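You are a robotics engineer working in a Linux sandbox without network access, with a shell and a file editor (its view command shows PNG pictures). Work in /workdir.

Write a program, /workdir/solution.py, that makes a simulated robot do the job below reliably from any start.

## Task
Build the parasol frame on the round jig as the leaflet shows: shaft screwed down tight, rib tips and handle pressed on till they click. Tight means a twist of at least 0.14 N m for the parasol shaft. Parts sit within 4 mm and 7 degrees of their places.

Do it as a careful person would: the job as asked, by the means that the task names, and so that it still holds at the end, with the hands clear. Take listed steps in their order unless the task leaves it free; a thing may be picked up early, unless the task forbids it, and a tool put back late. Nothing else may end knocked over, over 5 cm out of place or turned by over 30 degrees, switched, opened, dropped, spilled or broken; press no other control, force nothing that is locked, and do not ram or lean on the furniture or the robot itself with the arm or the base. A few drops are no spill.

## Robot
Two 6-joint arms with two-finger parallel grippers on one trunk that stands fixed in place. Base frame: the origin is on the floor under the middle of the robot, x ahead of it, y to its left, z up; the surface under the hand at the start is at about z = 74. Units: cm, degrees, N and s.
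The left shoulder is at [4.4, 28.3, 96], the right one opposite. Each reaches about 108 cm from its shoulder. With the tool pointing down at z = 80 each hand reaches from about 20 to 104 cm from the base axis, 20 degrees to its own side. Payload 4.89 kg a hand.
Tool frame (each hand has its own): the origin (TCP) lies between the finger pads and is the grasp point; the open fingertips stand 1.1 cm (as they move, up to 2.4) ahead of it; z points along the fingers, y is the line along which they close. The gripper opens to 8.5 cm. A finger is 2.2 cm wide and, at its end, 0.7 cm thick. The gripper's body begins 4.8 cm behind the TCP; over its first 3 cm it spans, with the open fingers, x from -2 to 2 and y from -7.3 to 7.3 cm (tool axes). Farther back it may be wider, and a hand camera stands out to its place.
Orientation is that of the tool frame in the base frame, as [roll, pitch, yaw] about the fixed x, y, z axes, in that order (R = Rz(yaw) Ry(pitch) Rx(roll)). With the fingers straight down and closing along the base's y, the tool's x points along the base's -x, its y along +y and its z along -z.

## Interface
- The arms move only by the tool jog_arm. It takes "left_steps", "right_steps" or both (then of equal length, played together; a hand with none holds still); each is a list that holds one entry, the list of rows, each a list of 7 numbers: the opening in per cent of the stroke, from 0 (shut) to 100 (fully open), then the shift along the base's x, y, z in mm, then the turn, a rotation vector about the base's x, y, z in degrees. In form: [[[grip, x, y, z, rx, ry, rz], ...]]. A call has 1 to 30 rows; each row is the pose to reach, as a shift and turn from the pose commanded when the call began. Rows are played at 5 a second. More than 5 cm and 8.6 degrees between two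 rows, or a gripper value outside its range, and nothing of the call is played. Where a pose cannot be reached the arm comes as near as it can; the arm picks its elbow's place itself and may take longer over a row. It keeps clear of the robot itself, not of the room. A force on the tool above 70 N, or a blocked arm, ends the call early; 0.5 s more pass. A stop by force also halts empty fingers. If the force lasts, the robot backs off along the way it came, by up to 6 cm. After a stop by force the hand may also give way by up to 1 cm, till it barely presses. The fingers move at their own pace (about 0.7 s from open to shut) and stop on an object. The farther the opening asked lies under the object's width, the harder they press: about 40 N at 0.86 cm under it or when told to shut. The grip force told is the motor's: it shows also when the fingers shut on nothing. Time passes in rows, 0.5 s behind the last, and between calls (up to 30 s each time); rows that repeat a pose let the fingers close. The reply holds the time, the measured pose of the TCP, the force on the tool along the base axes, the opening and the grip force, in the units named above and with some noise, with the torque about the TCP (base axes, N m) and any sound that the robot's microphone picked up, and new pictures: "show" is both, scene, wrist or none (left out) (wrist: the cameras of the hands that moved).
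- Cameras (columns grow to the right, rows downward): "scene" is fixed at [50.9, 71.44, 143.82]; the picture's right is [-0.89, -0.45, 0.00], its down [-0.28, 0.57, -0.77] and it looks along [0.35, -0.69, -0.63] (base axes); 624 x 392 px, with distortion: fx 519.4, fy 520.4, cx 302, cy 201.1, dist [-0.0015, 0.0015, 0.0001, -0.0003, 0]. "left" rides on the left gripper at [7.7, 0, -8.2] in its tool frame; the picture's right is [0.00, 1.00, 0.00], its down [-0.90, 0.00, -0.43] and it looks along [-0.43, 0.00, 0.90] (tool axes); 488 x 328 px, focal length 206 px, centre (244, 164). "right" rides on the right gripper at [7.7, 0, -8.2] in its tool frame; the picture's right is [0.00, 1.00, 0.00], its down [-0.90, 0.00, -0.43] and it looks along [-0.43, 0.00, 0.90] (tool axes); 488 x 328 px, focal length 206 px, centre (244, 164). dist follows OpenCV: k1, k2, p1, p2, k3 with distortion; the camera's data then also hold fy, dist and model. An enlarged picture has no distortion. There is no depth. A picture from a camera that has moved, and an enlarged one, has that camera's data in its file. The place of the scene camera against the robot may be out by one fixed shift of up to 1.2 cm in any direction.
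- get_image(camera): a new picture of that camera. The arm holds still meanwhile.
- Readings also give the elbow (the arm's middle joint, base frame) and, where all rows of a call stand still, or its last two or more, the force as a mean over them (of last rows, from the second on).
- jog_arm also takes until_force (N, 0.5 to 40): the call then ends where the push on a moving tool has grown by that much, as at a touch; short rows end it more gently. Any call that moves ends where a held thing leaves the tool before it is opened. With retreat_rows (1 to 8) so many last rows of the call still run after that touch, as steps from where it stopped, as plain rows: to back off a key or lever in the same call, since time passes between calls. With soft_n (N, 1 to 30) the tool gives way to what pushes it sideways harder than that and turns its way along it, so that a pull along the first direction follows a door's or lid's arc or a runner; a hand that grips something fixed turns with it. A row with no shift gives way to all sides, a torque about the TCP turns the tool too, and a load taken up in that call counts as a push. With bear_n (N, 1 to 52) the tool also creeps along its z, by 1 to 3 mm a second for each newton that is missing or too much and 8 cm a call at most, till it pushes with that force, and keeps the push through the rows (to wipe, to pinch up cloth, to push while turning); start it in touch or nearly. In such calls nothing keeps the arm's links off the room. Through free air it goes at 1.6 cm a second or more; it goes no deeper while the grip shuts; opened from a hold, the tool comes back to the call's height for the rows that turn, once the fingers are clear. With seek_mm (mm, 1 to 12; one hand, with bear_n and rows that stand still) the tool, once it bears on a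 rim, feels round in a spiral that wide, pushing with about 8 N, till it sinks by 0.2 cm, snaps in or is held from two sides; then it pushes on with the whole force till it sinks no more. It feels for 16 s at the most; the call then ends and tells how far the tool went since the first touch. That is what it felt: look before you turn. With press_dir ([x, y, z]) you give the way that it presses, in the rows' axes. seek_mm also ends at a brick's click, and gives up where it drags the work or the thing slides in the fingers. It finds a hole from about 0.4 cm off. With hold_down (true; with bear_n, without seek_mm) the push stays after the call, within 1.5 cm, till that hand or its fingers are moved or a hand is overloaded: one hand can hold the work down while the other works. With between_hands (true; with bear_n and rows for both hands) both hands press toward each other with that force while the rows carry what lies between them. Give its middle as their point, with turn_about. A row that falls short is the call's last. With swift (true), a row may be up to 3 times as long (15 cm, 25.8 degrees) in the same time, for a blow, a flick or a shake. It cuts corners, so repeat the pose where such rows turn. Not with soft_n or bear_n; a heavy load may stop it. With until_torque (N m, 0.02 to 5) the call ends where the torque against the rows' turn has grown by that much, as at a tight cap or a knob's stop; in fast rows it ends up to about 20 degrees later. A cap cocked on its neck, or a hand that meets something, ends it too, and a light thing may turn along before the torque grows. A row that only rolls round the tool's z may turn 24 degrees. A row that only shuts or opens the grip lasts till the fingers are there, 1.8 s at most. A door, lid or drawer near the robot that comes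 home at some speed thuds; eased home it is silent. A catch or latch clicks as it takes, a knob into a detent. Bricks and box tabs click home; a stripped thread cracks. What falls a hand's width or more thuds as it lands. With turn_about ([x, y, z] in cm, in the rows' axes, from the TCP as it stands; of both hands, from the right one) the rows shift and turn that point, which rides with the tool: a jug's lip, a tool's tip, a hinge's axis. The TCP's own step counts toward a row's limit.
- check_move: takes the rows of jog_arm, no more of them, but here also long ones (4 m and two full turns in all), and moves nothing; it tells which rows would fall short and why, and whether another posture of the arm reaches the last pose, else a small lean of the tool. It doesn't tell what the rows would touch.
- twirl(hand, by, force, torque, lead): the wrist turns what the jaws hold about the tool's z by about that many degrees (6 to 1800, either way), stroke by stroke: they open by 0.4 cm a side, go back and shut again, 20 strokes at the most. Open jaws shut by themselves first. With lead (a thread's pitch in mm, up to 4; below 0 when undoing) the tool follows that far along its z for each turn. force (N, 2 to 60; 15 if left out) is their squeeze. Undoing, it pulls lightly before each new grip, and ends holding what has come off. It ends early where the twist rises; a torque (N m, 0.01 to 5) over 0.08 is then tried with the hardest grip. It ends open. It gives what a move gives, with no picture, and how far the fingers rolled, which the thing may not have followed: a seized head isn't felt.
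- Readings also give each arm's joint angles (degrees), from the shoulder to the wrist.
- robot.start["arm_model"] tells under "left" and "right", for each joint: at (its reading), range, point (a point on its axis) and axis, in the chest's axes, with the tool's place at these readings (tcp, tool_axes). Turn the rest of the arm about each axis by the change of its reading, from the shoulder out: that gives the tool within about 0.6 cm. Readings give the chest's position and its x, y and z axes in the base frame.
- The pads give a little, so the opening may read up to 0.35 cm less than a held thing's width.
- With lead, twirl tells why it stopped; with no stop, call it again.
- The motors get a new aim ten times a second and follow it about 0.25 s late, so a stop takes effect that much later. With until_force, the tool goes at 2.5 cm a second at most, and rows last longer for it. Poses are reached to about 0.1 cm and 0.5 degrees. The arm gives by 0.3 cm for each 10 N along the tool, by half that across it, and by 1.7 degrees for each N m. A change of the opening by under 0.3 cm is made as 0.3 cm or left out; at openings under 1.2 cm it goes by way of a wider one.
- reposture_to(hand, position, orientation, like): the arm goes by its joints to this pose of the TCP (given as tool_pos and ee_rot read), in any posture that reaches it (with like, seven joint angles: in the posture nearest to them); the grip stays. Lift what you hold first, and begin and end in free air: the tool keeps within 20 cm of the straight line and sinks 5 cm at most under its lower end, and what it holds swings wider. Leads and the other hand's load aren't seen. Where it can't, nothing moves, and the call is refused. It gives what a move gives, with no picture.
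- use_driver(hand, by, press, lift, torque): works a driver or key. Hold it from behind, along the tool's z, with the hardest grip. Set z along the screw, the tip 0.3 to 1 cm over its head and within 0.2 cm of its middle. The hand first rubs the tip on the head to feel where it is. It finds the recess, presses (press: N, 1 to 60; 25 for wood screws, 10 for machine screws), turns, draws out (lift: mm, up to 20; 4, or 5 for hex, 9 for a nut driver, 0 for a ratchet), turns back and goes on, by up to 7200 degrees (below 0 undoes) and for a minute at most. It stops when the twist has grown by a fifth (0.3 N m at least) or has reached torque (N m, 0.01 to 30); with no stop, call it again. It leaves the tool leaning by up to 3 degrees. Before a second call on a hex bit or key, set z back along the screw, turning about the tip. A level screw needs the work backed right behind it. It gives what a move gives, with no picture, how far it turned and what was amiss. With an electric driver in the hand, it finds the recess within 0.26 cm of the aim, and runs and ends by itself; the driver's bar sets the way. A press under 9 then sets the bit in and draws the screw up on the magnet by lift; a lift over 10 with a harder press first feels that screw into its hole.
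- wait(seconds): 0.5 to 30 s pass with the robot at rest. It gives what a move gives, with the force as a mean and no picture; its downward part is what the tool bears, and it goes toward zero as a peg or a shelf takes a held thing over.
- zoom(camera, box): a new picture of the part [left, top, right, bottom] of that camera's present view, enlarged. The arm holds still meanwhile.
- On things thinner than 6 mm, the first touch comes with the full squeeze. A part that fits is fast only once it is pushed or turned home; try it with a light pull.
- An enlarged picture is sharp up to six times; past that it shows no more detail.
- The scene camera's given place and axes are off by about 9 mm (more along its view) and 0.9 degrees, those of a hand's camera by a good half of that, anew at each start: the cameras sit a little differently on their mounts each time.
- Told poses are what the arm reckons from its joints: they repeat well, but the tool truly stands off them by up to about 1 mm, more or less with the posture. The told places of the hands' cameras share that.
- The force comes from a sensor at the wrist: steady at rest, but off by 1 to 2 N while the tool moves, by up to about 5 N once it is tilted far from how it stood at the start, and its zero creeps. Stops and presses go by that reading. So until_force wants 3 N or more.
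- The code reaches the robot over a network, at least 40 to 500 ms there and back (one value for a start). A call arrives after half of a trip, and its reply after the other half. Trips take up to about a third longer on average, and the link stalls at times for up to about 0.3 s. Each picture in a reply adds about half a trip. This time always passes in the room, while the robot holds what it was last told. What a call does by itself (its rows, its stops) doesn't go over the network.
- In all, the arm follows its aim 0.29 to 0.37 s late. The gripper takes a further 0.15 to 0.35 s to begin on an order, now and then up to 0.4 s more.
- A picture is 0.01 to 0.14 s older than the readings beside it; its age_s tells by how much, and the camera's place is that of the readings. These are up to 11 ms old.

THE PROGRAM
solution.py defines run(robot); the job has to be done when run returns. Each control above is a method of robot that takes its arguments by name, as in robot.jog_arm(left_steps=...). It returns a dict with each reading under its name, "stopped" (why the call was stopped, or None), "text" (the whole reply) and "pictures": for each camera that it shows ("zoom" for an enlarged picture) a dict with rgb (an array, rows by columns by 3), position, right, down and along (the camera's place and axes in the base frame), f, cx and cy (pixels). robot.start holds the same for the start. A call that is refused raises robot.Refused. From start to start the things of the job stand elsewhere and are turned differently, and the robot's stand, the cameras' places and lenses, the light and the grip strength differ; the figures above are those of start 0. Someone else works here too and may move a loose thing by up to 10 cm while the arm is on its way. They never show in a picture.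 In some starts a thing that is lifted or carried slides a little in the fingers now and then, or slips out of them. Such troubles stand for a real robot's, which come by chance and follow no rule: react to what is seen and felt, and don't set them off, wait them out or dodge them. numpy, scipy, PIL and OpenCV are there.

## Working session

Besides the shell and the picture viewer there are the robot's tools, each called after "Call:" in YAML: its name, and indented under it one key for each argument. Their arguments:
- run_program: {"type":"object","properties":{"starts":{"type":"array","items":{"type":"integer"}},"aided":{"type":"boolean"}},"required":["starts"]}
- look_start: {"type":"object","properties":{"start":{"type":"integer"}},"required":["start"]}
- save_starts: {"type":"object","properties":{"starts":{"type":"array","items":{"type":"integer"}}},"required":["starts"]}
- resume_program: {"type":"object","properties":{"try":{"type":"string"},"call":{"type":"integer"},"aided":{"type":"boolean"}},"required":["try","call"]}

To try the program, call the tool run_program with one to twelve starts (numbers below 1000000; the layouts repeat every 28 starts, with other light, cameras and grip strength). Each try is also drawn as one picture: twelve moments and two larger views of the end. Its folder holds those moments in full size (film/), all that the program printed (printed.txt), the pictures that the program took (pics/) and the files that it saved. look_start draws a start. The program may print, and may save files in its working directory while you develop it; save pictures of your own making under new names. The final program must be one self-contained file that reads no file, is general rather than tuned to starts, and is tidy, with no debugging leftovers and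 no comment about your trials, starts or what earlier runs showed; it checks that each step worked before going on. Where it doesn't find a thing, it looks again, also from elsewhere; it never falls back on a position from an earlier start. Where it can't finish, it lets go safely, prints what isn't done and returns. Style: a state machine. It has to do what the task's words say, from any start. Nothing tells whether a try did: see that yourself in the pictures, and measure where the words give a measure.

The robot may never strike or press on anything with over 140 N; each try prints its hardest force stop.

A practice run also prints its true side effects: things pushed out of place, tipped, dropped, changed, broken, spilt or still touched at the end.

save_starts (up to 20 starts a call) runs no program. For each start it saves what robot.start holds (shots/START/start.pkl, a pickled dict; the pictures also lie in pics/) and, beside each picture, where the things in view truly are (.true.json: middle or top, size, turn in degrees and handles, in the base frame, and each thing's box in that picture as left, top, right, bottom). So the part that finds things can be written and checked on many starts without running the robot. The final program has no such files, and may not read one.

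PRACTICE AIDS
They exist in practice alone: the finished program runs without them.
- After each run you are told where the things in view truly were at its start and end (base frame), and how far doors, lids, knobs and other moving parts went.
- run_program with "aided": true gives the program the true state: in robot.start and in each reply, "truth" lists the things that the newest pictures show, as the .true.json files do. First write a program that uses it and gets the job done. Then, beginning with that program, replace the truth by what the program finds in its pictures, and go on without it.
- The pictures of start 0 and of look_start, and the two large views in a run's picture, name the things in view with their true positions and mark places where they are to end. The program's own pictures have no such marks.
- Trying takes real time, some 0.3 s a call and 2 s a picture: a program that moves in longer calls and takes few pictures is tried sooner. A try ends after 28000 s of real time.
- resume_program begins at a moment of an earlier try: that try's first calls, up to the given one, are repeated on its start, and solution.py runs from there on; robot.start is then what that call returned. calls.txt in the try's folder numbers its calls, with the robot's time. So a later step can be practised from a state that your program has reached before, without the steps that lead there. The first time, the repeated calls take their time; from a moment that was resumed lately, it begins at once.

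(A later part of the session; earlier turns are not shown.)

View /workdir/tmp/m.png

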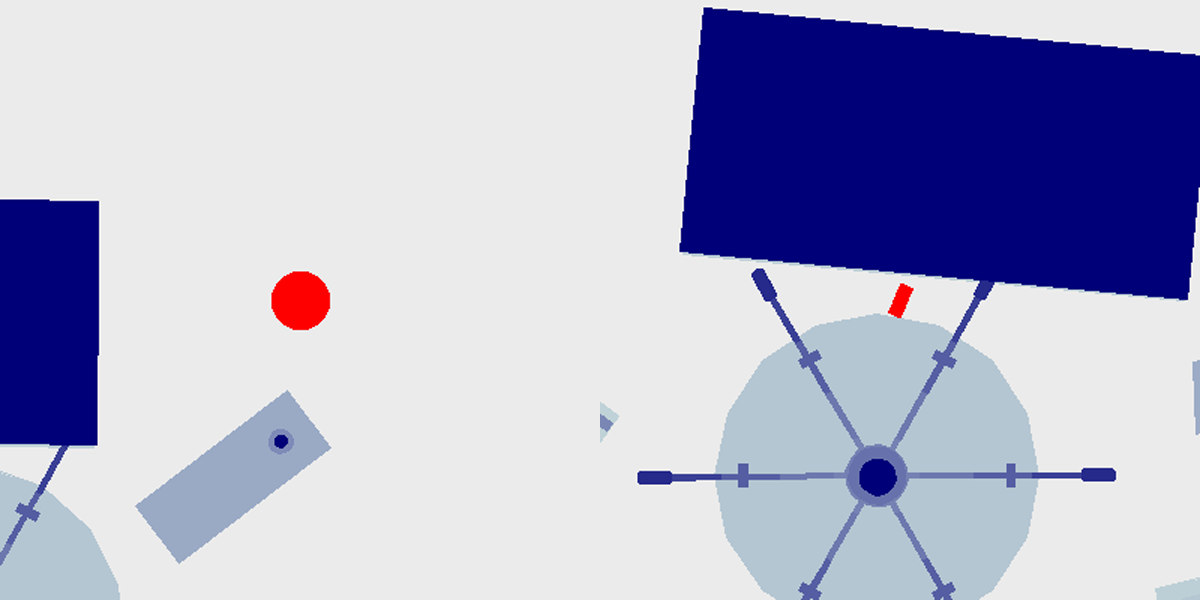

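```bash
cd /workdir && wc -l src/*.py && ls runs | tail -5 && ls tools tmp | head -120 && cat tools/mk.sh
```

```text
   212 src/a_geometry.py
    92 src/b_robot_model.py
    49 src/c_colours.py
   170 src/d_parts.py
   204 src/e_vision.py
   198 src/f_finding.py
   335 src/g_motion.py
    87 src/h_survey.py
   195 src/i_planning.py
   359 src/j_handling.py
   351 src/k_job.py
  2252 total
023_start21
023_start22
023_start23
023_start24
023_start25
tmp:
a1.py
a2.py
alt1.py
b1.py
c1.py
c2.py
c3.py
cal0.pkl
cal1.pkl
col.py
f1.py
f2.py
f3.py
f4.py
k1.txt
k2.txt
k7.py
kfit.py
lay.pkl
lens0.pkl
m.png
m2.png
m_left.png
m_right.png
mem1.py
o1.txt
o2.txt
pw.py
r84.py
rb1.py
rb2.py
rb3.py
rb_a.pkl
rb_b.pkl
t1.py
t2.py
t3.py
t4.py
t5.py
v1.py
v2.py
v3.py
ways.pkl

tools:
crop.py
drops.py
e
ed.py
kin.py
mk.sh
mont.py
ortho.py
outs.py
res.py
sf.py
showlog.py
slides.py
snap.py
st.py
sv.py
tr
ts.py
#!/bin/bash
# usage: mk.sh files...  -> solution.py
cd /workdir; rm -f solution.py; for f in "$@"; do cat $f >> solution.py; echo -e "\n" >> solution.py; done; python3 -m py_compile solution.py && echo built
```

```bash
cd /workdir && cat src/k_job.py
```

```text
# ---------------------------------------------------------------- the job

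MOST_STEPS = 600
SETBACKS_PER_PART = 8
MEETING_X = 77.0


class State(Enum):
    ORIENT = auto()
    SURVEY = auto()
    MAKE_ROOM = auto()
    PLAN = auto()
    PICK = auto()
    SET_DOWN = auto()
    OFFER = auto()
    HOVER = auto()
    INSERT = auto()
    PRESS = auto()
    CHECK = auto()
    SCREW = auto()
    TURN = auto()
    NUDGE = auto()
    RECOVER = auto()
    INSPECT = auto()
    FINISH = auto()


class Job:
    """The state machine: each state is a method that does one step and returns the next state."""

    def __init__(self, robot):
        self.cell = Cell(robot)
        self.jig = Seat(JIG)
        self.crown = Seat(CROWN, self.jig, FORKS[0] @ shift(z=1.6), 1.8, spacing=0.03, swivel=3)
        self.ribs = [Seat(RIB, self.jig, fork @ shift(RIB_PIN[0] + 0.1, 0, RIB_PIN[1]), 1.2) for fork in FORKS]
        self.shaft = Seat(SHAFT, self.crown, shift(z=4.3), 1.3, short=0.45)
        self.steps = [[self.crown], self.ribs, [Seat(KEEPER, self.crown, shift(z=3.4), 2.2)], [self.shaft],
                      [Seat(RUNNER, self.shaft, shift(z=4), 11)],
                      [Seat(HANDLE, self.shaft, shift(z=12.6), 2.4, short=0.3, push=60)],
                      [Seat(TIP, rib, RIB_END, SPIGOT, short=0.72, push=35) for rib in self.ribs]]
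        self.roomy, self.tight, self.setbacks = False, False, 0
        self.viewpoints = []
        self.leg = self.part = self.lost_at = None

    def run(self):
        state = State.ORIENT
        for _ in range(MOST_STEPS):
            if state is State.FINISH:
                break
            try:
                state = getattr(self, state.name.lower())()
            except (Trouble, self.cell.robot.Refused) as trouble:
                print(f"{state.name}: {trouble}")
                self.setbacks += 1
                state = State.RECOVER if self.setbacks < SETBACKS_PER_PART else State.FINISH
        self.finish()

    @property
    def fitted(self):
        return [seat.part for step in self.steps for seat in step if seat.part]

    @property
    def empty_seats(self):
        """The empty seats of the first unfinished step, the farthest first."""
        seats = next((empty for step in self.steps if (empty := [seat for seat in step if not seat.part])), [])
        return sorted(seats, key=lambda seat: -apply(seat.pose, seat.kind.middle)[0])

    @property
    def loose(self):
        """The parts for the empty seats."""
        kinds = {seat.kind for seat in self.empty_seats}
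        return [thing for thing in self.cell.things if thing.kind in kinds and thing not in self.fitted]

    def orient(self):
        self.jig.part = orient(self.cell, min(3 * self.setbacks, 8))
        return State.SURVEY

    def survey(self):
        self.viewpoints = survey(self.cell, self.jig.part, self.fitted, self.viewpoints, self.empty_seats, self.lost_at)
        for rib in self.ribs:
            if rib.part and rib.part not in self.cell.things:
                self.part, rib.part = rib.part, None
        for seat, part in itertools.product(self.empty_seats, self.loose):
            if seat.holds(part.pose, self.cell.clicks):
                self.accept(seat, part)
        return State.PLAN if self.roomy else State.MAKE_ROOM

    def accept(self, seat, part):
        part.pose = seat.pose @ turn(Z, heading((inv(seat.pose) @ part.pose)[:3, 0]))
        seat.part, self.setbacks = part, 0

    def make_room(self):
        """The leaflet may stand so close that the far rib tips cannot be put on; it is then slid back a little."""
        tips = np.vstack([carried(TIP, self.jig.part.pose @ rib.offset @ RIB_END @ shift(z=SPIGOT)) for rib in self.ribs])
        self.roomy = True
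        for leaflet in (thing for thing in self.cell.things if thing.kind is LEAFLET):
            if gaps(leaflet.solids, tips[:, :3], tips[:, 3]).min() < 1.6 and push_back(self.cell, leaflet):
                return State.SURVEY
        return State.PLAN

    def whereabouts(self, part):
        ways = [seat.place.way_out for seat in self.empty_seats if seat.guides(part.pose)]
        ways += [PASSING_WAY for arm in self.cell.arms if arm.load is part]
        return Place(part.pose, *ways[:1], owner=part)

    def plan(self):
        """Chooses the next part, and the arm and grasp for its next leg. Parts that lie on others go first."""
        cell = self.cell
        if self.shaft.part and not self.tight:
            return State.SCREW
        if not self.empty_seats:
            return State.FINISH
        kind, starts, goals = self.empty_seats[0].kind, [], [seat.place for seat in self.empty_seats]
        if not cell.holder:
            if len(self.loose) < (len(goals) if self.setbacks < 2 else 1):
                raise Trouble(f"a {kind.name} is not in sight")
            strays = [part for part in self.loose if part.stray]
            starts = [self.whereabouts(part) for part in strays[:1] or self.loose]
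        if kind is not RIB:
            between = stopovers(cell, starts[0].owner if starts else self.part)
            legs = (Planner(cell, kind, starts, between, [goal]).first_leg for goal in goals)
            self.leg = next(filter(None, legs), None)
        elif starts:
            self.leg = self.plan_rib(starts, goals)
        else:
            self.leg = Planner(cell, RIB, [], [], goals).first_leg
            if self.leg is None:
                return State.OFFER
        if self.leg:
            return self.delivery() if cell.holder else State.PICK
        if starts and not Planner(cell, kind, starts, [], starts).first_leg:
            self.part = starts[0].owner
            return State.NUDGE
        if starts and kind is TIP and origin(goals[0].pose)[0] > self.jig.part.middle[0] + 5:
            return State.TURN
        raise Trouble(f"no grasp brings the {kind.name} to its place")

    def plan_rib(self, starts, goals):
        """A hard seat may be reached by way of an easy one. A rib that reaches none is lifted to be passed on."""
        cell = self.cell
        start, goal = hardest_pair(cell, starts, goals)
        between = [place._replace(cost=ELBOW_ROOM - room_left(place, starts, start)) for place in goals]
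        spares = [Place(rib.part.pose, owner=rib.part) for rib in self.ribs if rib.part and not start.owner.stray]
        spares = [spare._replace(cost=2 * Planner(cell, RIB, [start], [], [spare]).cost) for spare in spares]
        return (Planner(cell, RIB, [start] + spares, between, [goal]).first_leg
                or Planner(cell, RIB, [start], [], [start]).first_leg)

    def replan(self):
        self.setbacks += 0.25
        return State.PLAN if self.setbacks < SETBACKS_PER_PART else State.FINISH

    def delivery(self):
        owner = self.leg.end.owner
        return State.SET_DOWN if owner is None else State.HOVER if isinstance(owner, Seat) else State.OFFER

    def pick(self):
        """Looks at the part once more from close by, takes it and lifts it."""
        arm, grasp, start, _ = self.leg
        self.part = part = start.owner
        arm.other.park()
        arm.opening = grasp.station.width + PLAY
        arm.travel(start.pose @ grasp.pose @ shift(z=-APPROACH))
        part.pose = start.pose
        if not arm.other.load:
            view = arm.picture(close_up(part, apply(start.pose, origin(grasp.station.pose)), 7))
            guess = match(part.kind, start.pose, RESTING, [view], self.cell.scenery(part), drift=0)
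            if guess.support < 0.5:
                raise Trouble(f"the {part.kind.name} is not where it was seen")
            part.pose = guess.pose
            if not within(guess.pose @ grasp.pose, start.pose @ grasp.pose, 0.5, 8):
                return self.replan()
        take(arm, part, grasp, part.pose @ grasp.pose)
        part.stray = False
        for rib in self.ribs:
            rib.part = None if rib.part is part else rib.part
        if arm.other.load:
            let_go(arm.other)
        draw_out(arm, start.way_out)
        return self.delivery()

    def set_down(self):
        """Lowers the held part till it touches the table, and lets go."""
        arm, _, _, end = self.leg
        arm.other.park()
        arm.travel(frame(end.way_out) @ end.pose @ inv(arm.hold))
        check_hold(arm)
        target = end.pose @ inv(arm.hold)
        if not arm.line(shift(z=0.6) @ target, step=0.45, until_force=TOUCH + 1):
            arm.line(shift(z=-0.6) @ target, step=0.08, until_force=TOUCH)
        check_hold(arm)
        self.part.pose[2, 3] = end.pose[2, 3]
        let_go(arm)
        return State.PLAN

    def offer(self):
        """Holds a rib out to the other hand, which can bring it to its seat."""
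        arm = self.cell.holder
        _, y, level = origin(self.jig.part.pose)
        plan_offer(arm, [MEETING_X, y / 2, level + 14], [seat.place for seat in self.empty_seats])
        arm.other.park()
        arm.park()
        inspect_hold(arm)
        self.part.stray = True
        return self.replan()

    def hover(self):
        """Stops well above the seat with a long part, whose end sinks far if it slides, and looks at it there."""
        arm, _, _, end = self.leg
        planned = arm.hold
        above = frame(end.way_out + HOVER_HEIGHT * Z) @ end.pose @ inv(planned)
        arm.other.park()
        if self.part.kind.radius > HOVER_HEIGHT and not within(arm.pose, above, HOVER_HEIGHT + 1, 20):
            if (way := arm.way_to(above)) is not None:
                arm.follow(way)
                inspect_hold(arm)
        return State.INSERT if same_hold(arm.hold, planned) else self.replan()

    def align(self, arm, seat, trust):
        """Measures, with both hand cameras, how the part sits in the fingers and how the things that take it stand."""
        part, is_rib = arm.load, arm.load.kind is RIB
        marks = list(dict.fromkeys(mark.part for mark in (self.jig, self.crown, seat.base) if mark.part))
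        points = close_up(part, origin(part.pose), 9 if is_rib else 4)
        points = np.vstack([points - depth * seat.axis for depth in (0, 1.5, 0 if is_rib else 3.5)])
        own = arm.picture(points)
        ray = unit(points.mean(0) - origin(own.pose))
        avoid = [ray, 0.7 * np.cross(ray, arm.pose[:3, 1]), 0.6 * seat.axis, is_rib * part.pose[:3, 0]]
        other = arm.other.watch(points, self.cell.scenery(part, *marks) + grown(arm.solids, 0.15), avoid)
        measure_hold(arm, [own, other], marks, trust)

    def insert(self):
        """Brings the part before its seat and leads it in, trying a little aside if it catches."""
        arm, _, _, end = self.leg
        seat = end.owner
        spin, planned = inv(seat.pose) @ seat.kind.spun_like(seat.pose, end.pose), arm.hold
        arm.other.park()
        arm.travel(frame(end.way_out) @ end.pose @ inv(arm.hold))
        for attempt in range(7):
            check_hold(arm)
            if attempt % 3 == 0:
                self.align(arm, seat, 0.04 if attempt % 2 == 0 else -0.04)
                if not same_hold(arm.hold, planned):
                    return self.replan()
            target = seat.trial(attempt, int(self.setbacks)) @ spin @ inv(arm.hold)
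            arm.settle(frame(end.way_out) @ target)
            self.cell.clicks = 0
            if feel_in(arm, seat, target):
                return State.PRESS if seat.push else State.CHECK
            draw_out(arm, end.way_out - seat.height(self.part.pose) * seat.axis)
        self.cell.mishaps.append(target)
        raise Trouble(f"the {seat.kind.name} does not go in")

    def look(self):
        """Views of the part from where both hands are."""
        points = close_up(self.part, origin(self.part.pose), 15)
        return [arm.picture(points) for arm in self.cell.arms]

    def press(self):
        """Presses the part on. If no click is heard, it is let go only if it is seen to be home."""
        arm, _, _, end = self.leg
        press_home(arm, end.owner)
        if not self.cell.clicks:
            check_hold(arm)
            try:
                measure_hold(arm, self.look(), trust=0)
                if not end.owner.holds(self.part.pose, False):
                    raise Trouble(f"the {self.part.kind.name} has not clicked")
            except Trouble:
                draw_out(arm, end.way_out)
                raise
        return State.CHECK

    def check(self):
        """Lets go, and sees with both cameras that the part stays in its seat. After the last rib, all are looked over."""
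        arm, seat, part = self.leg.arm, self.leg.end.owner, self.part
        let_go(arm)
        guess = Guess(part.kind, part.pose, (0.3, 0.3, 0.3, 1.5, 1.5, 1.5), around=self.cell.scenery(part))
        refine([guess], self.look(), 0.5, drift=0.08)
        if guess.support < 0.45 or not seat.holds(guess.pose, self.cell.clicks):
            raise Trouble(f"the {part.kind.name} is not seen in its place")
        part.pose = guess.pose
        self.accept(seat, part)
        return State.SURVEY if seat in self.ribs and all(rib.part for rib in self.ribs) else State.PLAN

    def screw(self):
        run_down(self.cell, self.shaft.part)
        felt = tighten(self.cell, self.shaft.part)
        if felt < NEEDED_TWIST + 0.03:
            raise Trouble(f"the shaft took a twist of only {felt:.2f} N m")
        self.tight = True
        return State.PLAN

    def turn(self):
        """Brings a rib whose end is out of reach round to the side."""
        turn_frame(self.cell, self.shaft.part, [self.jig.part] + self.fitted)
        self.setbacks += 1
        return self.replan()

    def nudge(self):
        """Pushes a part that the fingers cannot get round, and looks for it anew."""
        if not push_free(self.cell, self.part):
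            raise Trouble(f"no hand reaches the {self.part.kind.name}")
        self.setbacks += 0.5
        return State.RECOVER if self.setbacks < SETBACKS_PER_PART else State.FINISH

    def recover(self):
        """Gets the hands free. A part that is not held any more is looked for."""
        if self.part and self.part not in self.fitted:
            self.lost_at = self.part.middle
        for arm in self.cell.arms:
            arm.offer = None
            if arm.gripping != bool(arm.load):
                arm.load = None
                arm.grip(arm.width + PLAY)
            back_off(arm)
        if self.cell.holder:
            return State.INSPECT
        return State.SURVEY if self.jig.part else State.ORIENT

    def inspect(self):
        """Finds how a part sits in the fingers after a setback. After several it is set down, to be taken anew."""
        if int(self.setbacks) == SETBACKS_PER_PART // 2 and self.plan_rest():
            return State.SET_DOWN
        inspect_hold(self.cell.holder)
        return State.PLAN

    def plan_rest(self):
        """Plans a leg that brings the held part to the bare table."""
        self.leg = Planner(self.cell, self.part.kind, [], [], stopovers(self.cell, self.part)).first_leg
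        return self.leg

    def put_away(self):
        """Sets down a part that is still held: on the bare table if it can, else on what is under it."""
        if arm := self.cell.holder:
            if self.plan_rest():
                return self.set_down()
            arm.line(shift(z=self.cell.table[0][2] - origin(arm.pose)[2]) @ arm.pose, step=0.45, until_force=TOUCH)
            let_go(arm)

    def finish(self):
        for step in (self.recover, self.put_away, self.cell.left.park, self.cell.right.park):
            try:
                step()
            except (Trouble, self.cell.robot.Refused) as trouble:
                print(trouble)
        missing = [seat.kind.name for step in self.steps for seat in step if not seat.part]
        missing += [] if self.tight else ["tightening the shaft"]
        print("Not done: " + ", ".join(missing) if missing else "The parasol frame is built.")


def run(robot):
    Job(robot).run()
```

```bash
cd /workdir && cat src/i_planning.py src/d_parts.py
```

```text
# ---------------------------------------------------------------- choosing grips and stopovers

PLAY = 0.9
LIFT = 3.5
APPROACH = 4.2
ELBOW_ROOM = 6.0
HANDLING_COST = 2.5
PASSING_WAY = 0.3 * Z


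class Grasp(NamedTuple):
    """The tool's pose in the part's frame."""
    pose: np.ndarray
    station: Station
    cost: float


class Place(NamedTuple):
    """Where a part can stay and the way it leaves from there; `owner` is the part that lies there, or the seat."""
    pose: np.ndarray
    way_out: np.ndarray = LIFT * Z
    owner: object = None
    cost: float = 0.0


class Leg(NamedTuple):
    """One arm takes a part from `start` to `end`, the places' poses being spun to suit the grasp."""
    arm: Arm
    grasp: Grasp
    start: Place
    end: Place


def grasp_pose(station, tilt, aside=0.0, depth=1.2):
    """The station lies `aside` from the pads' middle line and `depth` behind their ends."""
    return station.pose @ turn(Y, tilt) @ DOWN @ shift(-aside, 0, depth - fingertip(station.width))


@lru_cache(maxsize=None)
def grasps(kind):
    """All grasps in which only the pads touch the part."""
    found = []
    for station in kind.stations:
        hand = balls(hand_solids(station.width)[4:])
        for tilt, (aside, depth, cost) in itertools.product(station.tilts, station.pad_points):
            pose = grasp_pose(station, tilt, aside, depth)
            if gaps(kind.solids, apply(pose, hand[:, :3]), hand[:, 3]).min() > 0.4:
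                found.append(Grasp(pose, station, station.cost + cost))
    return found


def stopovers(cell, part, count=10):
    """Places on the bare table, well apart, where a part can be set down and taken anew."""
    kind, (near, far) = part.kind, cell.table
    spots = lattice(near + [6, 14, 0], far - [22, 14, 0], near[2], 2.0).reshape(-1, 3)
    loads = [arm.load for arm in cell.arms]
    room = gaps([solid for thing in cell.things if thing not in loads for solid in thing.solids], spots + 0.5 * Z, 0, cap=15)
    costs = np.where(room > kind.radius + 2.5, np.maximum(8 - room, 0) / 5 + ramp(spots[:, 0] - near[0], 14, 4), np.inf)
    places = []
    while count and np.isfinite(costs.min()):
        best, count = np.argmin(costs + norm(spots - (near + far) / 2, axis=1) / 40), count - 1
        spot, cost = spots[best], costs[best] + norm(spots[best] - part.middle) / 25
        places += [Place(frame(spot) @ rest, cost=cost) for rest in kind.rests(kind.leanings[0], ROUND)]
        places += [Place(frame(spot) @ rest, cost=cost + 0.5) for leaning in kind.leanings[1:]
                   for rest in kind.rests(leaning, 2 * ROUND)]
        costs[norm(spots - spot, axis=1) < 9] = np.inf
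    return places


class Planner:
    """Finds the cheapest chain of grasps and places that brings a part to a goal.

    Each way for an arm to hold the part at a place links that place with that arm's grasp. The links that matter
    are checked for clearance till the cheapest chain has none left unchecked.
    """

    def __init__(self, cell, kind, starts, between, goals):
        self.cell, self.places, self.holder = cell, starts + between + goals, cell.holder
        self.grasps = list(grasps(kind))
        self.part = starts[0].owner if len(starts) == 1 else None
        if self.holder:
            self.part = self.holder.load
            self.grasps.append(Grasp(inv(self.holder.hold), self.holder.station, 0.0))
        index = np.arange(len(self.places))
        self.at_start, self.at_goal = (np.where(mask, 0, np.inf) for mask in (index < len(starts), index >= len(index) - len(goals)))
        self.in_hand = np.full(2 * len(self.grasps), np.inf)
        if self.holder:
            self.in_hand[cell.arms.index(self.holder) - 2] = 0
        self.poses = np.reshape([place.pose for place in self.places], (-1, 1, 4, 4)) @ kind.spins
        self.grips, self.widths, self.fees = map(np.array, zip(*((g.pose, g.station.width, g.cost) for g in self.grasps)))
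        links = [self.links(place, side) for place in index for side, arm in enumerate(cell.arms) if arm.offer is None]
        self.hand, self.place, self.spin, self.costs = map(np.concatenate, zip(*links, np.zeros((4, 0), int)))
        self.cost, self.first_leg = self.solve()

    def links(self, place, side):
        """The links of one place and one arm whose hand is above the table and within reach."""
        x, y, z, height = (self.poses[place, :, 2] @ self.grips).transpose(2, 0, 1)
        widths = self.widths[:, None]
        lowest = height + np.minimum(z * fingertip(widths) - 1.1 * np.abs(x) - (widths / 2 + 1) * np.abs(y), -9 * z - 4)
        grasp, spin = np.nonzero((lowest > self.cell.table[0][2] - 0.05) & (z < 0.4))
        tools = self.poses[place, spin] @ self.grips[grasp]
        costs = strain(inverse(self.cell.arms[side].sign, tools)) + (lean(tools) / 50) ** 2 + 2 * np.abs(tools[:, 2, 1])
        costs += HANDLING_COST + (self.fees[grasp] + self.places[place].cost) / 2
        for mishap in self.cell.mishaps:
            costs += 3 * (np.abs(tools - mishap)[:, :3] < [0.2, 0.2, 0.2, APPROACH + 1]).all((1, 2))
        keep = np.isfinite(costs)
        return 2 * grasp[keep] + side, np.full(keep.sum(), place), spin[keep], costs[keep]

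    def spread(self, at_place, in_hand):
        """Cheapest costs from those given to every place and every arm's grasp."""
        at_place, in_hand = at_place.copy(), in_hand.copy()
        for _ in range(4):
            np.minimum.at(in_hand, self.hand, at_place[self.place] + self.costs)
            np.minimum.at(at_place, self.place, in_hand[self.hand] + self.costs)
        return at_place, in_hand

    def check(self, links):
        """Adds the cost of coming and going to links; infinite where there is no room for it."""
        groups = {}
        for link in links:
            owner = self.places[self.place[link]].owner
            key = self.hand[link] % 2, self.widths[self.hand[link] // 2], owner if isinstance(owner, Thing) else None
            groups.setdefault(key, []).append(link)
        for (side, width, part), group in groups.items():
            arm = self.cell.arms[side]
            tools = self.poses[self.place[group], self.spin[group]] @ self.grips[self.hand[group] // 2]
            ways = np.array([self.places[place].way_out for place in self.place[group]])
            joints = inverse(arm.sign, np.stack([tools, tools @ shift(z=-APPROACH / 3), tools @ shift(z=-APPROACH),
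                                                 frame(ways / 2) @ tools, frame(ways) @ tools]))
            room = np.where(np.ptp(joints, axis=0).max(1) < 50, 1.0, 0.0)
            solids = self.cell.scenery(part, self.part) + arm.other.parked
            for postures, opening in [(joints[0], width)] + [(postures, width + PLAY) for postures in joints]:
                if (free := room > 0).any():
                    room[free] = np.minimum(room[free], arm.clearance(postures[free], solids, opening))
            extra = np.maximum(1.2 - 2 * room, 0) + np.nan_to_num(strain(joints).max(0)) - strain(joints[0])
            self.costs[group] += np.where(room > 0, extra, np.inf)

    def solve(self):
        """The cost of the cheapest chain and its first leg."""
        checked, batch = np.zeros(len(self.costs), bool), 60
        while True:
            to_place, to_hand = self.spread(self.at_start, self.in_hand)
            from_place, from_hand = self.spread(self.at_goal, np.full(len(self.in_hand), np.inf))
            through = self.costs + np.minimum(to_place[self.place] + from_hand[self.hand], to_hand[self.hand] + from_place[self.place])
            if not np.isfinite(through).any():
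                return np.inf, None
            unchecked = np.flatnonzero(~checked & np.isfinite(through))
            if not (through[unchecked] < through.min() + 1e-6).any():
                break
            unchecked = unchecked[np.argsort(through[unchecked])]
            at_ends = np.isfinite(np.minimum(self.at_start, self.at_goal))[self.place[unchecked]]
            links = np.union1d(unchecked[:batch], unchecked[at_ends][:batch])
            self.check(links)
            checked[links], batch = True, min(batch * 3 // 2, 1000)
        take = None if self.holder else np.argmin(self.at_start[self.place] + self.costs + from_hand[self.hand])
        hand = self.in_hand.argmin() if self.holder else self.hand[take]
        give = np.argmin(np.where(self.hand == hand, self.costs + from_place[self.place], np.inf))
        start = None if self.holder else self.spun(take)
        return through.min(), Leg(self.cell.arms[hand % 2], self.grasps[hand // 2], start, self.spun(give))

    def spun(self, link):
        return self.places[self.place[link]]._replace(pose=self.poses[self.place[link], self.spin[link]])


def room_left(goal, starts, taken):
    """How much of `ELBOW_ROOM` a rib at a goal would leave round the ribs at all starts but the taken one."""
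    others = np.reshape([carried(RIB, shift(z=LIFT / 2) @ start.pose) for start in starts if start is not taken], (-1, 4))
    return gaps(moved(goal.pose, RIB.solids), others[:, :3], others[:, 3], ELBOW_ROOM).min(initial=ELBOW_ROOM)


def hardest_pair(cell, starts, goals):
    """Shares out the ribs among their seats; of the pairs that leave the most room, tells the hardest to join."""
    costs = np.array([[min(Planner(cell, RIB, [start], [], [goal]).cost, 50) for goal in goals] for start in starts])
    rated = [((room_left(goals[j], starts, starts[i]), costs[i, j]), starts[i], goals[j])
             for i, j in zip(*linear_sum_assignment(costs))]
    return max(rated, key=itemgetter(0))[1:]


def plan_offer(arm, centre, goals):
    """Sets where an arm holds out its rib near a centre, so that the other arm can take it, and on to a goal if possible."""
    tools = frame(centre) @ ATTITUDES @ frame(-apply(arm.hold, RIB.middle))
    joints = inverse(arm.sign, tools)
    costs = (strain(joints) + angle_between(tools[:, :3, 2], arm.sign * Y - 1.5 * Z) / 20
             + angle_between((tools @ arm.hold)[:, :3, 2], arm.sign * Y + 1.5 * Z) / 20)
    order = np.argsort(costs + arm.cell.random.random(len(costs)))[:min(np.isfinite(costs).sum(), 80)]
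    best = np.inf, None
    for i in order[arm.room(joints[order], arm.cell.scenery(arm.load) + arm.other.parked) > TRAVEL_MARGIN][:25]:
        arm.offer = tools[i]
        start = Place(tools[i] @ arm.hold, PASSING_WAY, arm.load)
        planner = Planner(arm.cell, RIB, [start], [], goals + [start._replace(cost=40)])
        if planner.cost + costs[i] / 2 < best[0]:
            best = planner.cost + costs[i] / 2, tools[i]
    arm.offer = best[1]
    if arm.offer is None:
        raise Trouble("the rib cannot be passed to the other hand")
# ---------------------------------------------------------------- models of the things

ROUND = 15
PAD_MIDDLE = ((0, 1.1, 0), (0, 0.7, 0.3), (0, 0.33, 0.8))
PAD_SIDES = tuple((side * aside, depth, cost) for side in (-1, 1)
                  for aside, depth, cost in ((0.55, 0.5, 1.2), (0.35, 0.24, 1.5), (0.6, 0.16, 2.0), (0.85, 0.22, 3.0)))
PAD_EDGE = ((0, 0.16, 2.0), (-0.98, 0.11, 3.0), (0.98, 0.11, 3.0))


class Station(NamedTuple):
    """A place to grip: the pads close along its y, and the untilted tool points along its -z.

    `pad_points` tell where it may lie on the pads, as (aside from their middle line, behind their ends, cost).
    """
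    pose: np.ndarray
    width: float
    cost: float = 0.0
    squeeze: float = 1.0
    tilts: range = range(-180, 180, 10)
    pad_points: tuple = PAD_MIDDLE + PAD_SIDES


@dataclass(eq=False)
class Kind:
    """Solids for keeping clear, and convex pieces by material for seeing.

    A part's origin lies at the end that goes in first, and it is fitted along its -z. It looks the same after a turn
    of `symmetry` about z, and much the same after any of the `lookalikes`. On a flat top it can rest with any of the
    `leanings` about x. Once fitted, it may still shift along and turn about its axes by `wobble`.
    A holder's first solid is its flat top, and its `berths` are the poses of the parts that it is made to hold.
    """
    name: str
    solids: list
    shapes: dict
    stations: list = field(default_factory=list)
    berths: dict = field(default_factory=dict)
    symmetry: int = ROUND
    lookalikes: tuple = ()
    leanings: tuple = (0,)
    wobble: tuple = (0.02, 0.02, 0.02, 0, 0, 0)
    detail: int = 90

    @cached_property
    def balls(self):
        return balls(self.solids)

    @cached_property
    def points(self):
        return np.vstack([piece for pieces in self.shapes.values() for piece in pieces])

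    @cached_property
    def middle(self):
        return (self.points.min(0) + self.points.max(0)) / 2

    @cached_property
    def radius(self):
        return norm(self.points - self.middle, axis=1).max()

    @cached_property
    def spins(self):
        return turn(Z, np.arange(0, 360, self.symmetry))

    def spun_like(self, pose, other):
        """Of the poses that are the same for this kind, the one nearest to another."""
        poses = pose @ self.spins
        return poses[norm(difference(poses, other)[1], axis=1).argmin()]

    def rests(self, leaning, step):
        """Poses in which it rests with its middle over the origin, turned in steps about the vertical."""
        pose = turn(X, leaning)
        x, y, _ = apply(pose, self.middle)
        pose = shift(-x, -y, -apply(pose, self.points)[:, 2].min() if leaning else 0) @ pose
        return turn(Z, np.arange(0, 360 if leaning % 180 else self.symmetry, step)) @ pose


def either_way(*stations):
    return [station._replace(pose=station.pose @ turn(Z, angle)) for station in stations for angle in (0, 180)]


def wooden(name, solids, **more):
    return Kind(name, solids, {wood: [vertices(solid) for solid in solids]}, **more)


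CROWN_RIM = np.array([(r * np.cos(a), r * np.sin(a), z) for r in (2.0, 2.6) for z in (2.8, 3.37)
                      for a in np.linspace(0.28 / r, np.pi / 3 - 0.28 / r, 7)])
CROWN = Kind("crown", [drum(0.8, 0, 1.8), drum(2.6, 1.8, 3.4), drum(0.3, 3.4, 5.6)],
             {red: lathe((2.6, 1.82), (2.6, 2.8)) + list(apply(turn(Z, 60 * np.arange(6)), CROWN_RIM))
              + [apply(turn(Z, 30), lathe((0.8, 0.03), (0.8, 1.9), count=6)[0])]},
             [Station(shift(z=2.6) @ turn(Z, angle), 5.2) for angle in (10, 30, 50)],
             symmetry=60, lookalikes=tuple(turn(Z, np.arange(6, 60, 6))), leanings=(0, 43, 136),
             wobble=(0.05, 0.05, 0.03, 0.4, 0.4, 2), detail=160)

RIB_PIN = np.array([1.68, 3.85])
RIB_LINE = np.array([(1.42, 4.675), (3.6, 4.675), (8.1, 5.2), (13.0, 6.57), (17.15, 8.25)]) - RIB_PIN
RIB_END = shift(RIB_LINE[-1, 0], 0, RIB_LINE[-1, 1]) @ turn(Y, 68) @ shift(z=0.1)
RIB_CHORD = beam(RIB_LINE[0], RIB_LINE[-1], 0, 0).pose
SPIGOT = 1.33


def rib_point(radius):
    return shift(radius - RIB_PIN[0], 0, np.interp(radius - RIB_PIN[0], *RIB_LINE.T))


RIB_SIDES = [Station(rib_point(radius), 0.4, cost) for radius, cost in ((4.6, 0.3), (6.5, 0), (9, 0.4), (14, 3))]
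RIB_EDGES = [Station(rib_point(radius) @ turn(Y, -slope) @ turn(X, 90), 0.52, cost, pad_points=PAD_MIDDLE + PAD_EDGE)
             for radius, slope, cost in ((15, 22, 4), (12, 16, 5), (9.5, 16, 6), (6.5, 7, 7), (4.2, 7, 7))]
RIB = Kind("rib", [beam(a, b, 0.4, 0.55) for a, b in zip(RIB_LINE, RIB_LINE[1:])] + [drum(0.2, 0, 0.6)]
           + moved(RIB_END, [drum(0.17, 0, SPIGOT)]),
           {black: [np.vstack([corners([x], (-0.2, 0.2), (z - 0.275, z + 0.275)) for x, z in ends])
                    for ends in zip(RIB_LINE, RIB_LINE[1:])]},
           either_way(*RIB_SIDES, *RIB_EDGES),
           symmetry=360, leanings=(90, -90), wobble=(0.12, 0.08, 0.03, 1, 0.3, 1.5), detail=130)
KEEPER = Kind("keeper disc", [drum(2.4, 0, 0.9)], {steel: lathe((2.38, 0.84), (2.38, 0.9))}, [Station(shift(z=0.55), 4.8)])
SHAFT = Kind("shaft", [drum(1.0, 0, 4), drum(0.5, 4, 15)],
             {brass: lathe((1.0, 0), (1.0, 4)), mirror: lathe((0.5, 4), (0.5, 15))},
             [Station(shift(z=height), 1.0, cost) for height, cost in ((6, 0), (9.5, 0.2), (13.5, 0.5))],
             leanings=(0, 91), wobble=(0.08, 0.08, 0.05, 0.8, 0.8, 0))
RUNNER = Kind("runner", [drum(0.85, 0, 2.2), drum(1.2, 2.2, 3.2)],
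              {red: lathe((0.85, 0), (0.83, 2.1), (1.16, 2.4), (1.16, 3.2))}, [Station(shift(z=2.8), 2.35)],
              leanings=(0, 82.6, 180))
HANDLE = Kind("handle", [drum(1.35, 0, 2.7), drum(1.5, 2.7, 5.5)],
              {red: [np.vstack(lathe((1.2, 0), (1.28, 0.15), (1.47, 3.6), (1.47, 4.9), (1.2, 5.5)))]},
              [Station(shift(z=4.2), 2.95)], leanings=(0, 86.8, 180))
TIP = Kind("rib tip", [drum(0.5, 0, 2.55)],
           {red: [np.vstack(lathe((0.43, 0), (0.48, 0.08), (0.45, 1.3), (0.4, 1.68))),
                  np.vstack(lathe((0.4, 1.68), (0.5, 2.0), (0.49, 2.2), (0.41, 2.4), (0.2, 2.55)))]},
           [Station(shift(z=1.45), 1.0)] + either_way(Station(shift(z=1.275) @ turn(X, 90), 2.55, 0.5, 0.28, range(1))),
           lookalikes=(shift(z=2.55) @ turn(Y, 180),), leanings=(89.4,))

FORKS = turn(Z, 30 + 60 * np.arange(6))
FORK_SPAN = (10.78, 11.52)
FORK_PIECES = [corners(FORK_SPAN, (-0.88, 0.88), (1.2, 5.6))] + [
    np.vstack([corners(FORK_SPAN, (0.25 * s, 0.88 * s), (5.6, 6.25)), corners(FORK_SPAN, (0.62 * s, 0.88 * s), [6.9])])
    for s in (-1, 1)]
JIG = Kind("jig", [drum(13.5, 0, 1.2), drum(1.7, 1.2, 3.4)]
           + [solid for fork in FORKS for solid in moved(fork, [block(FORK_SPAN, (-0.88, 0.88), (1.2, 6.9))])],
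           {blue: lathe((1.7, 1.2), (1.7, 3.4)) + [apply(fork, piece) for fork in FORKS for piece in FORK_PIECES],
            wood: lathe((13.5, 0), (13.5, 1.2), count=120)}, symmetry=60, detail=200)
RACK = wooden("rack", [block((-7.66, 4.69), (-9.2, 9.2), (0, 0.6)), block((-6.92, -6.1), (-9.15, 9.15), (0, 2.8)),
                       block((3.1, 3.9), (-9.15, 9.15), (0, 4.7))],
              berths={RIB: [shift(-8.19, 3.1 * (k - 2.5), 1.37) for k in range(6)]}, symmetry=360)
STAND = wooden("stand", [block((-7.96, 7.96), (-3, 3), (0, 2.66))],
               berths={SHAFT: [shift(x, 0, 0.4) for x in (-4.9, 4.9)]}, symmetry=180)
TRAY = wooden("tray", [block((-2.15, 2.15), (-9.96, 9.96), (0, 0.8)), block((-0.83, 0.83), (-9.5, 9.5), (0.8, 1.2))],
              symmetry=180)
SHEET = shift(z=0.57) @ turn(Y, 30)
LEAFLET = Kind("leaflet", [block((-0.3, 17), (-21, 21), (0, 0.6))] + moved(SHEET, [block((-0.1, 6), (-21.2, 21.2), (0, 30))]),
               {paper: [apply(SHEET, corners((0, 0.2), (-21, 21), (0, 29.7))), corners((0, 15), (-21, 21), (0, 0.4))]},
               symmetry=360, detail=160)


def carried(kind, pose):
    """The balls that fill a thing in a pose."""
    return np.column_stack([apply(pose, kind.balls[:, :3]), kind.balls[:, 3]])


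@dataclass(eq=False)
class Thing:
    """A `stray` thing does not rest on a flat top or in a holder, but lies on or against others."""
    kind: Kind
    pose: np.ndarray
    stray: bool = False

    @property
    def solids(self):
        return moved(self.pose, self.kind.solids)

    @property
    def middle(self):
        return apply(self.pose, self.kind.middle)
```

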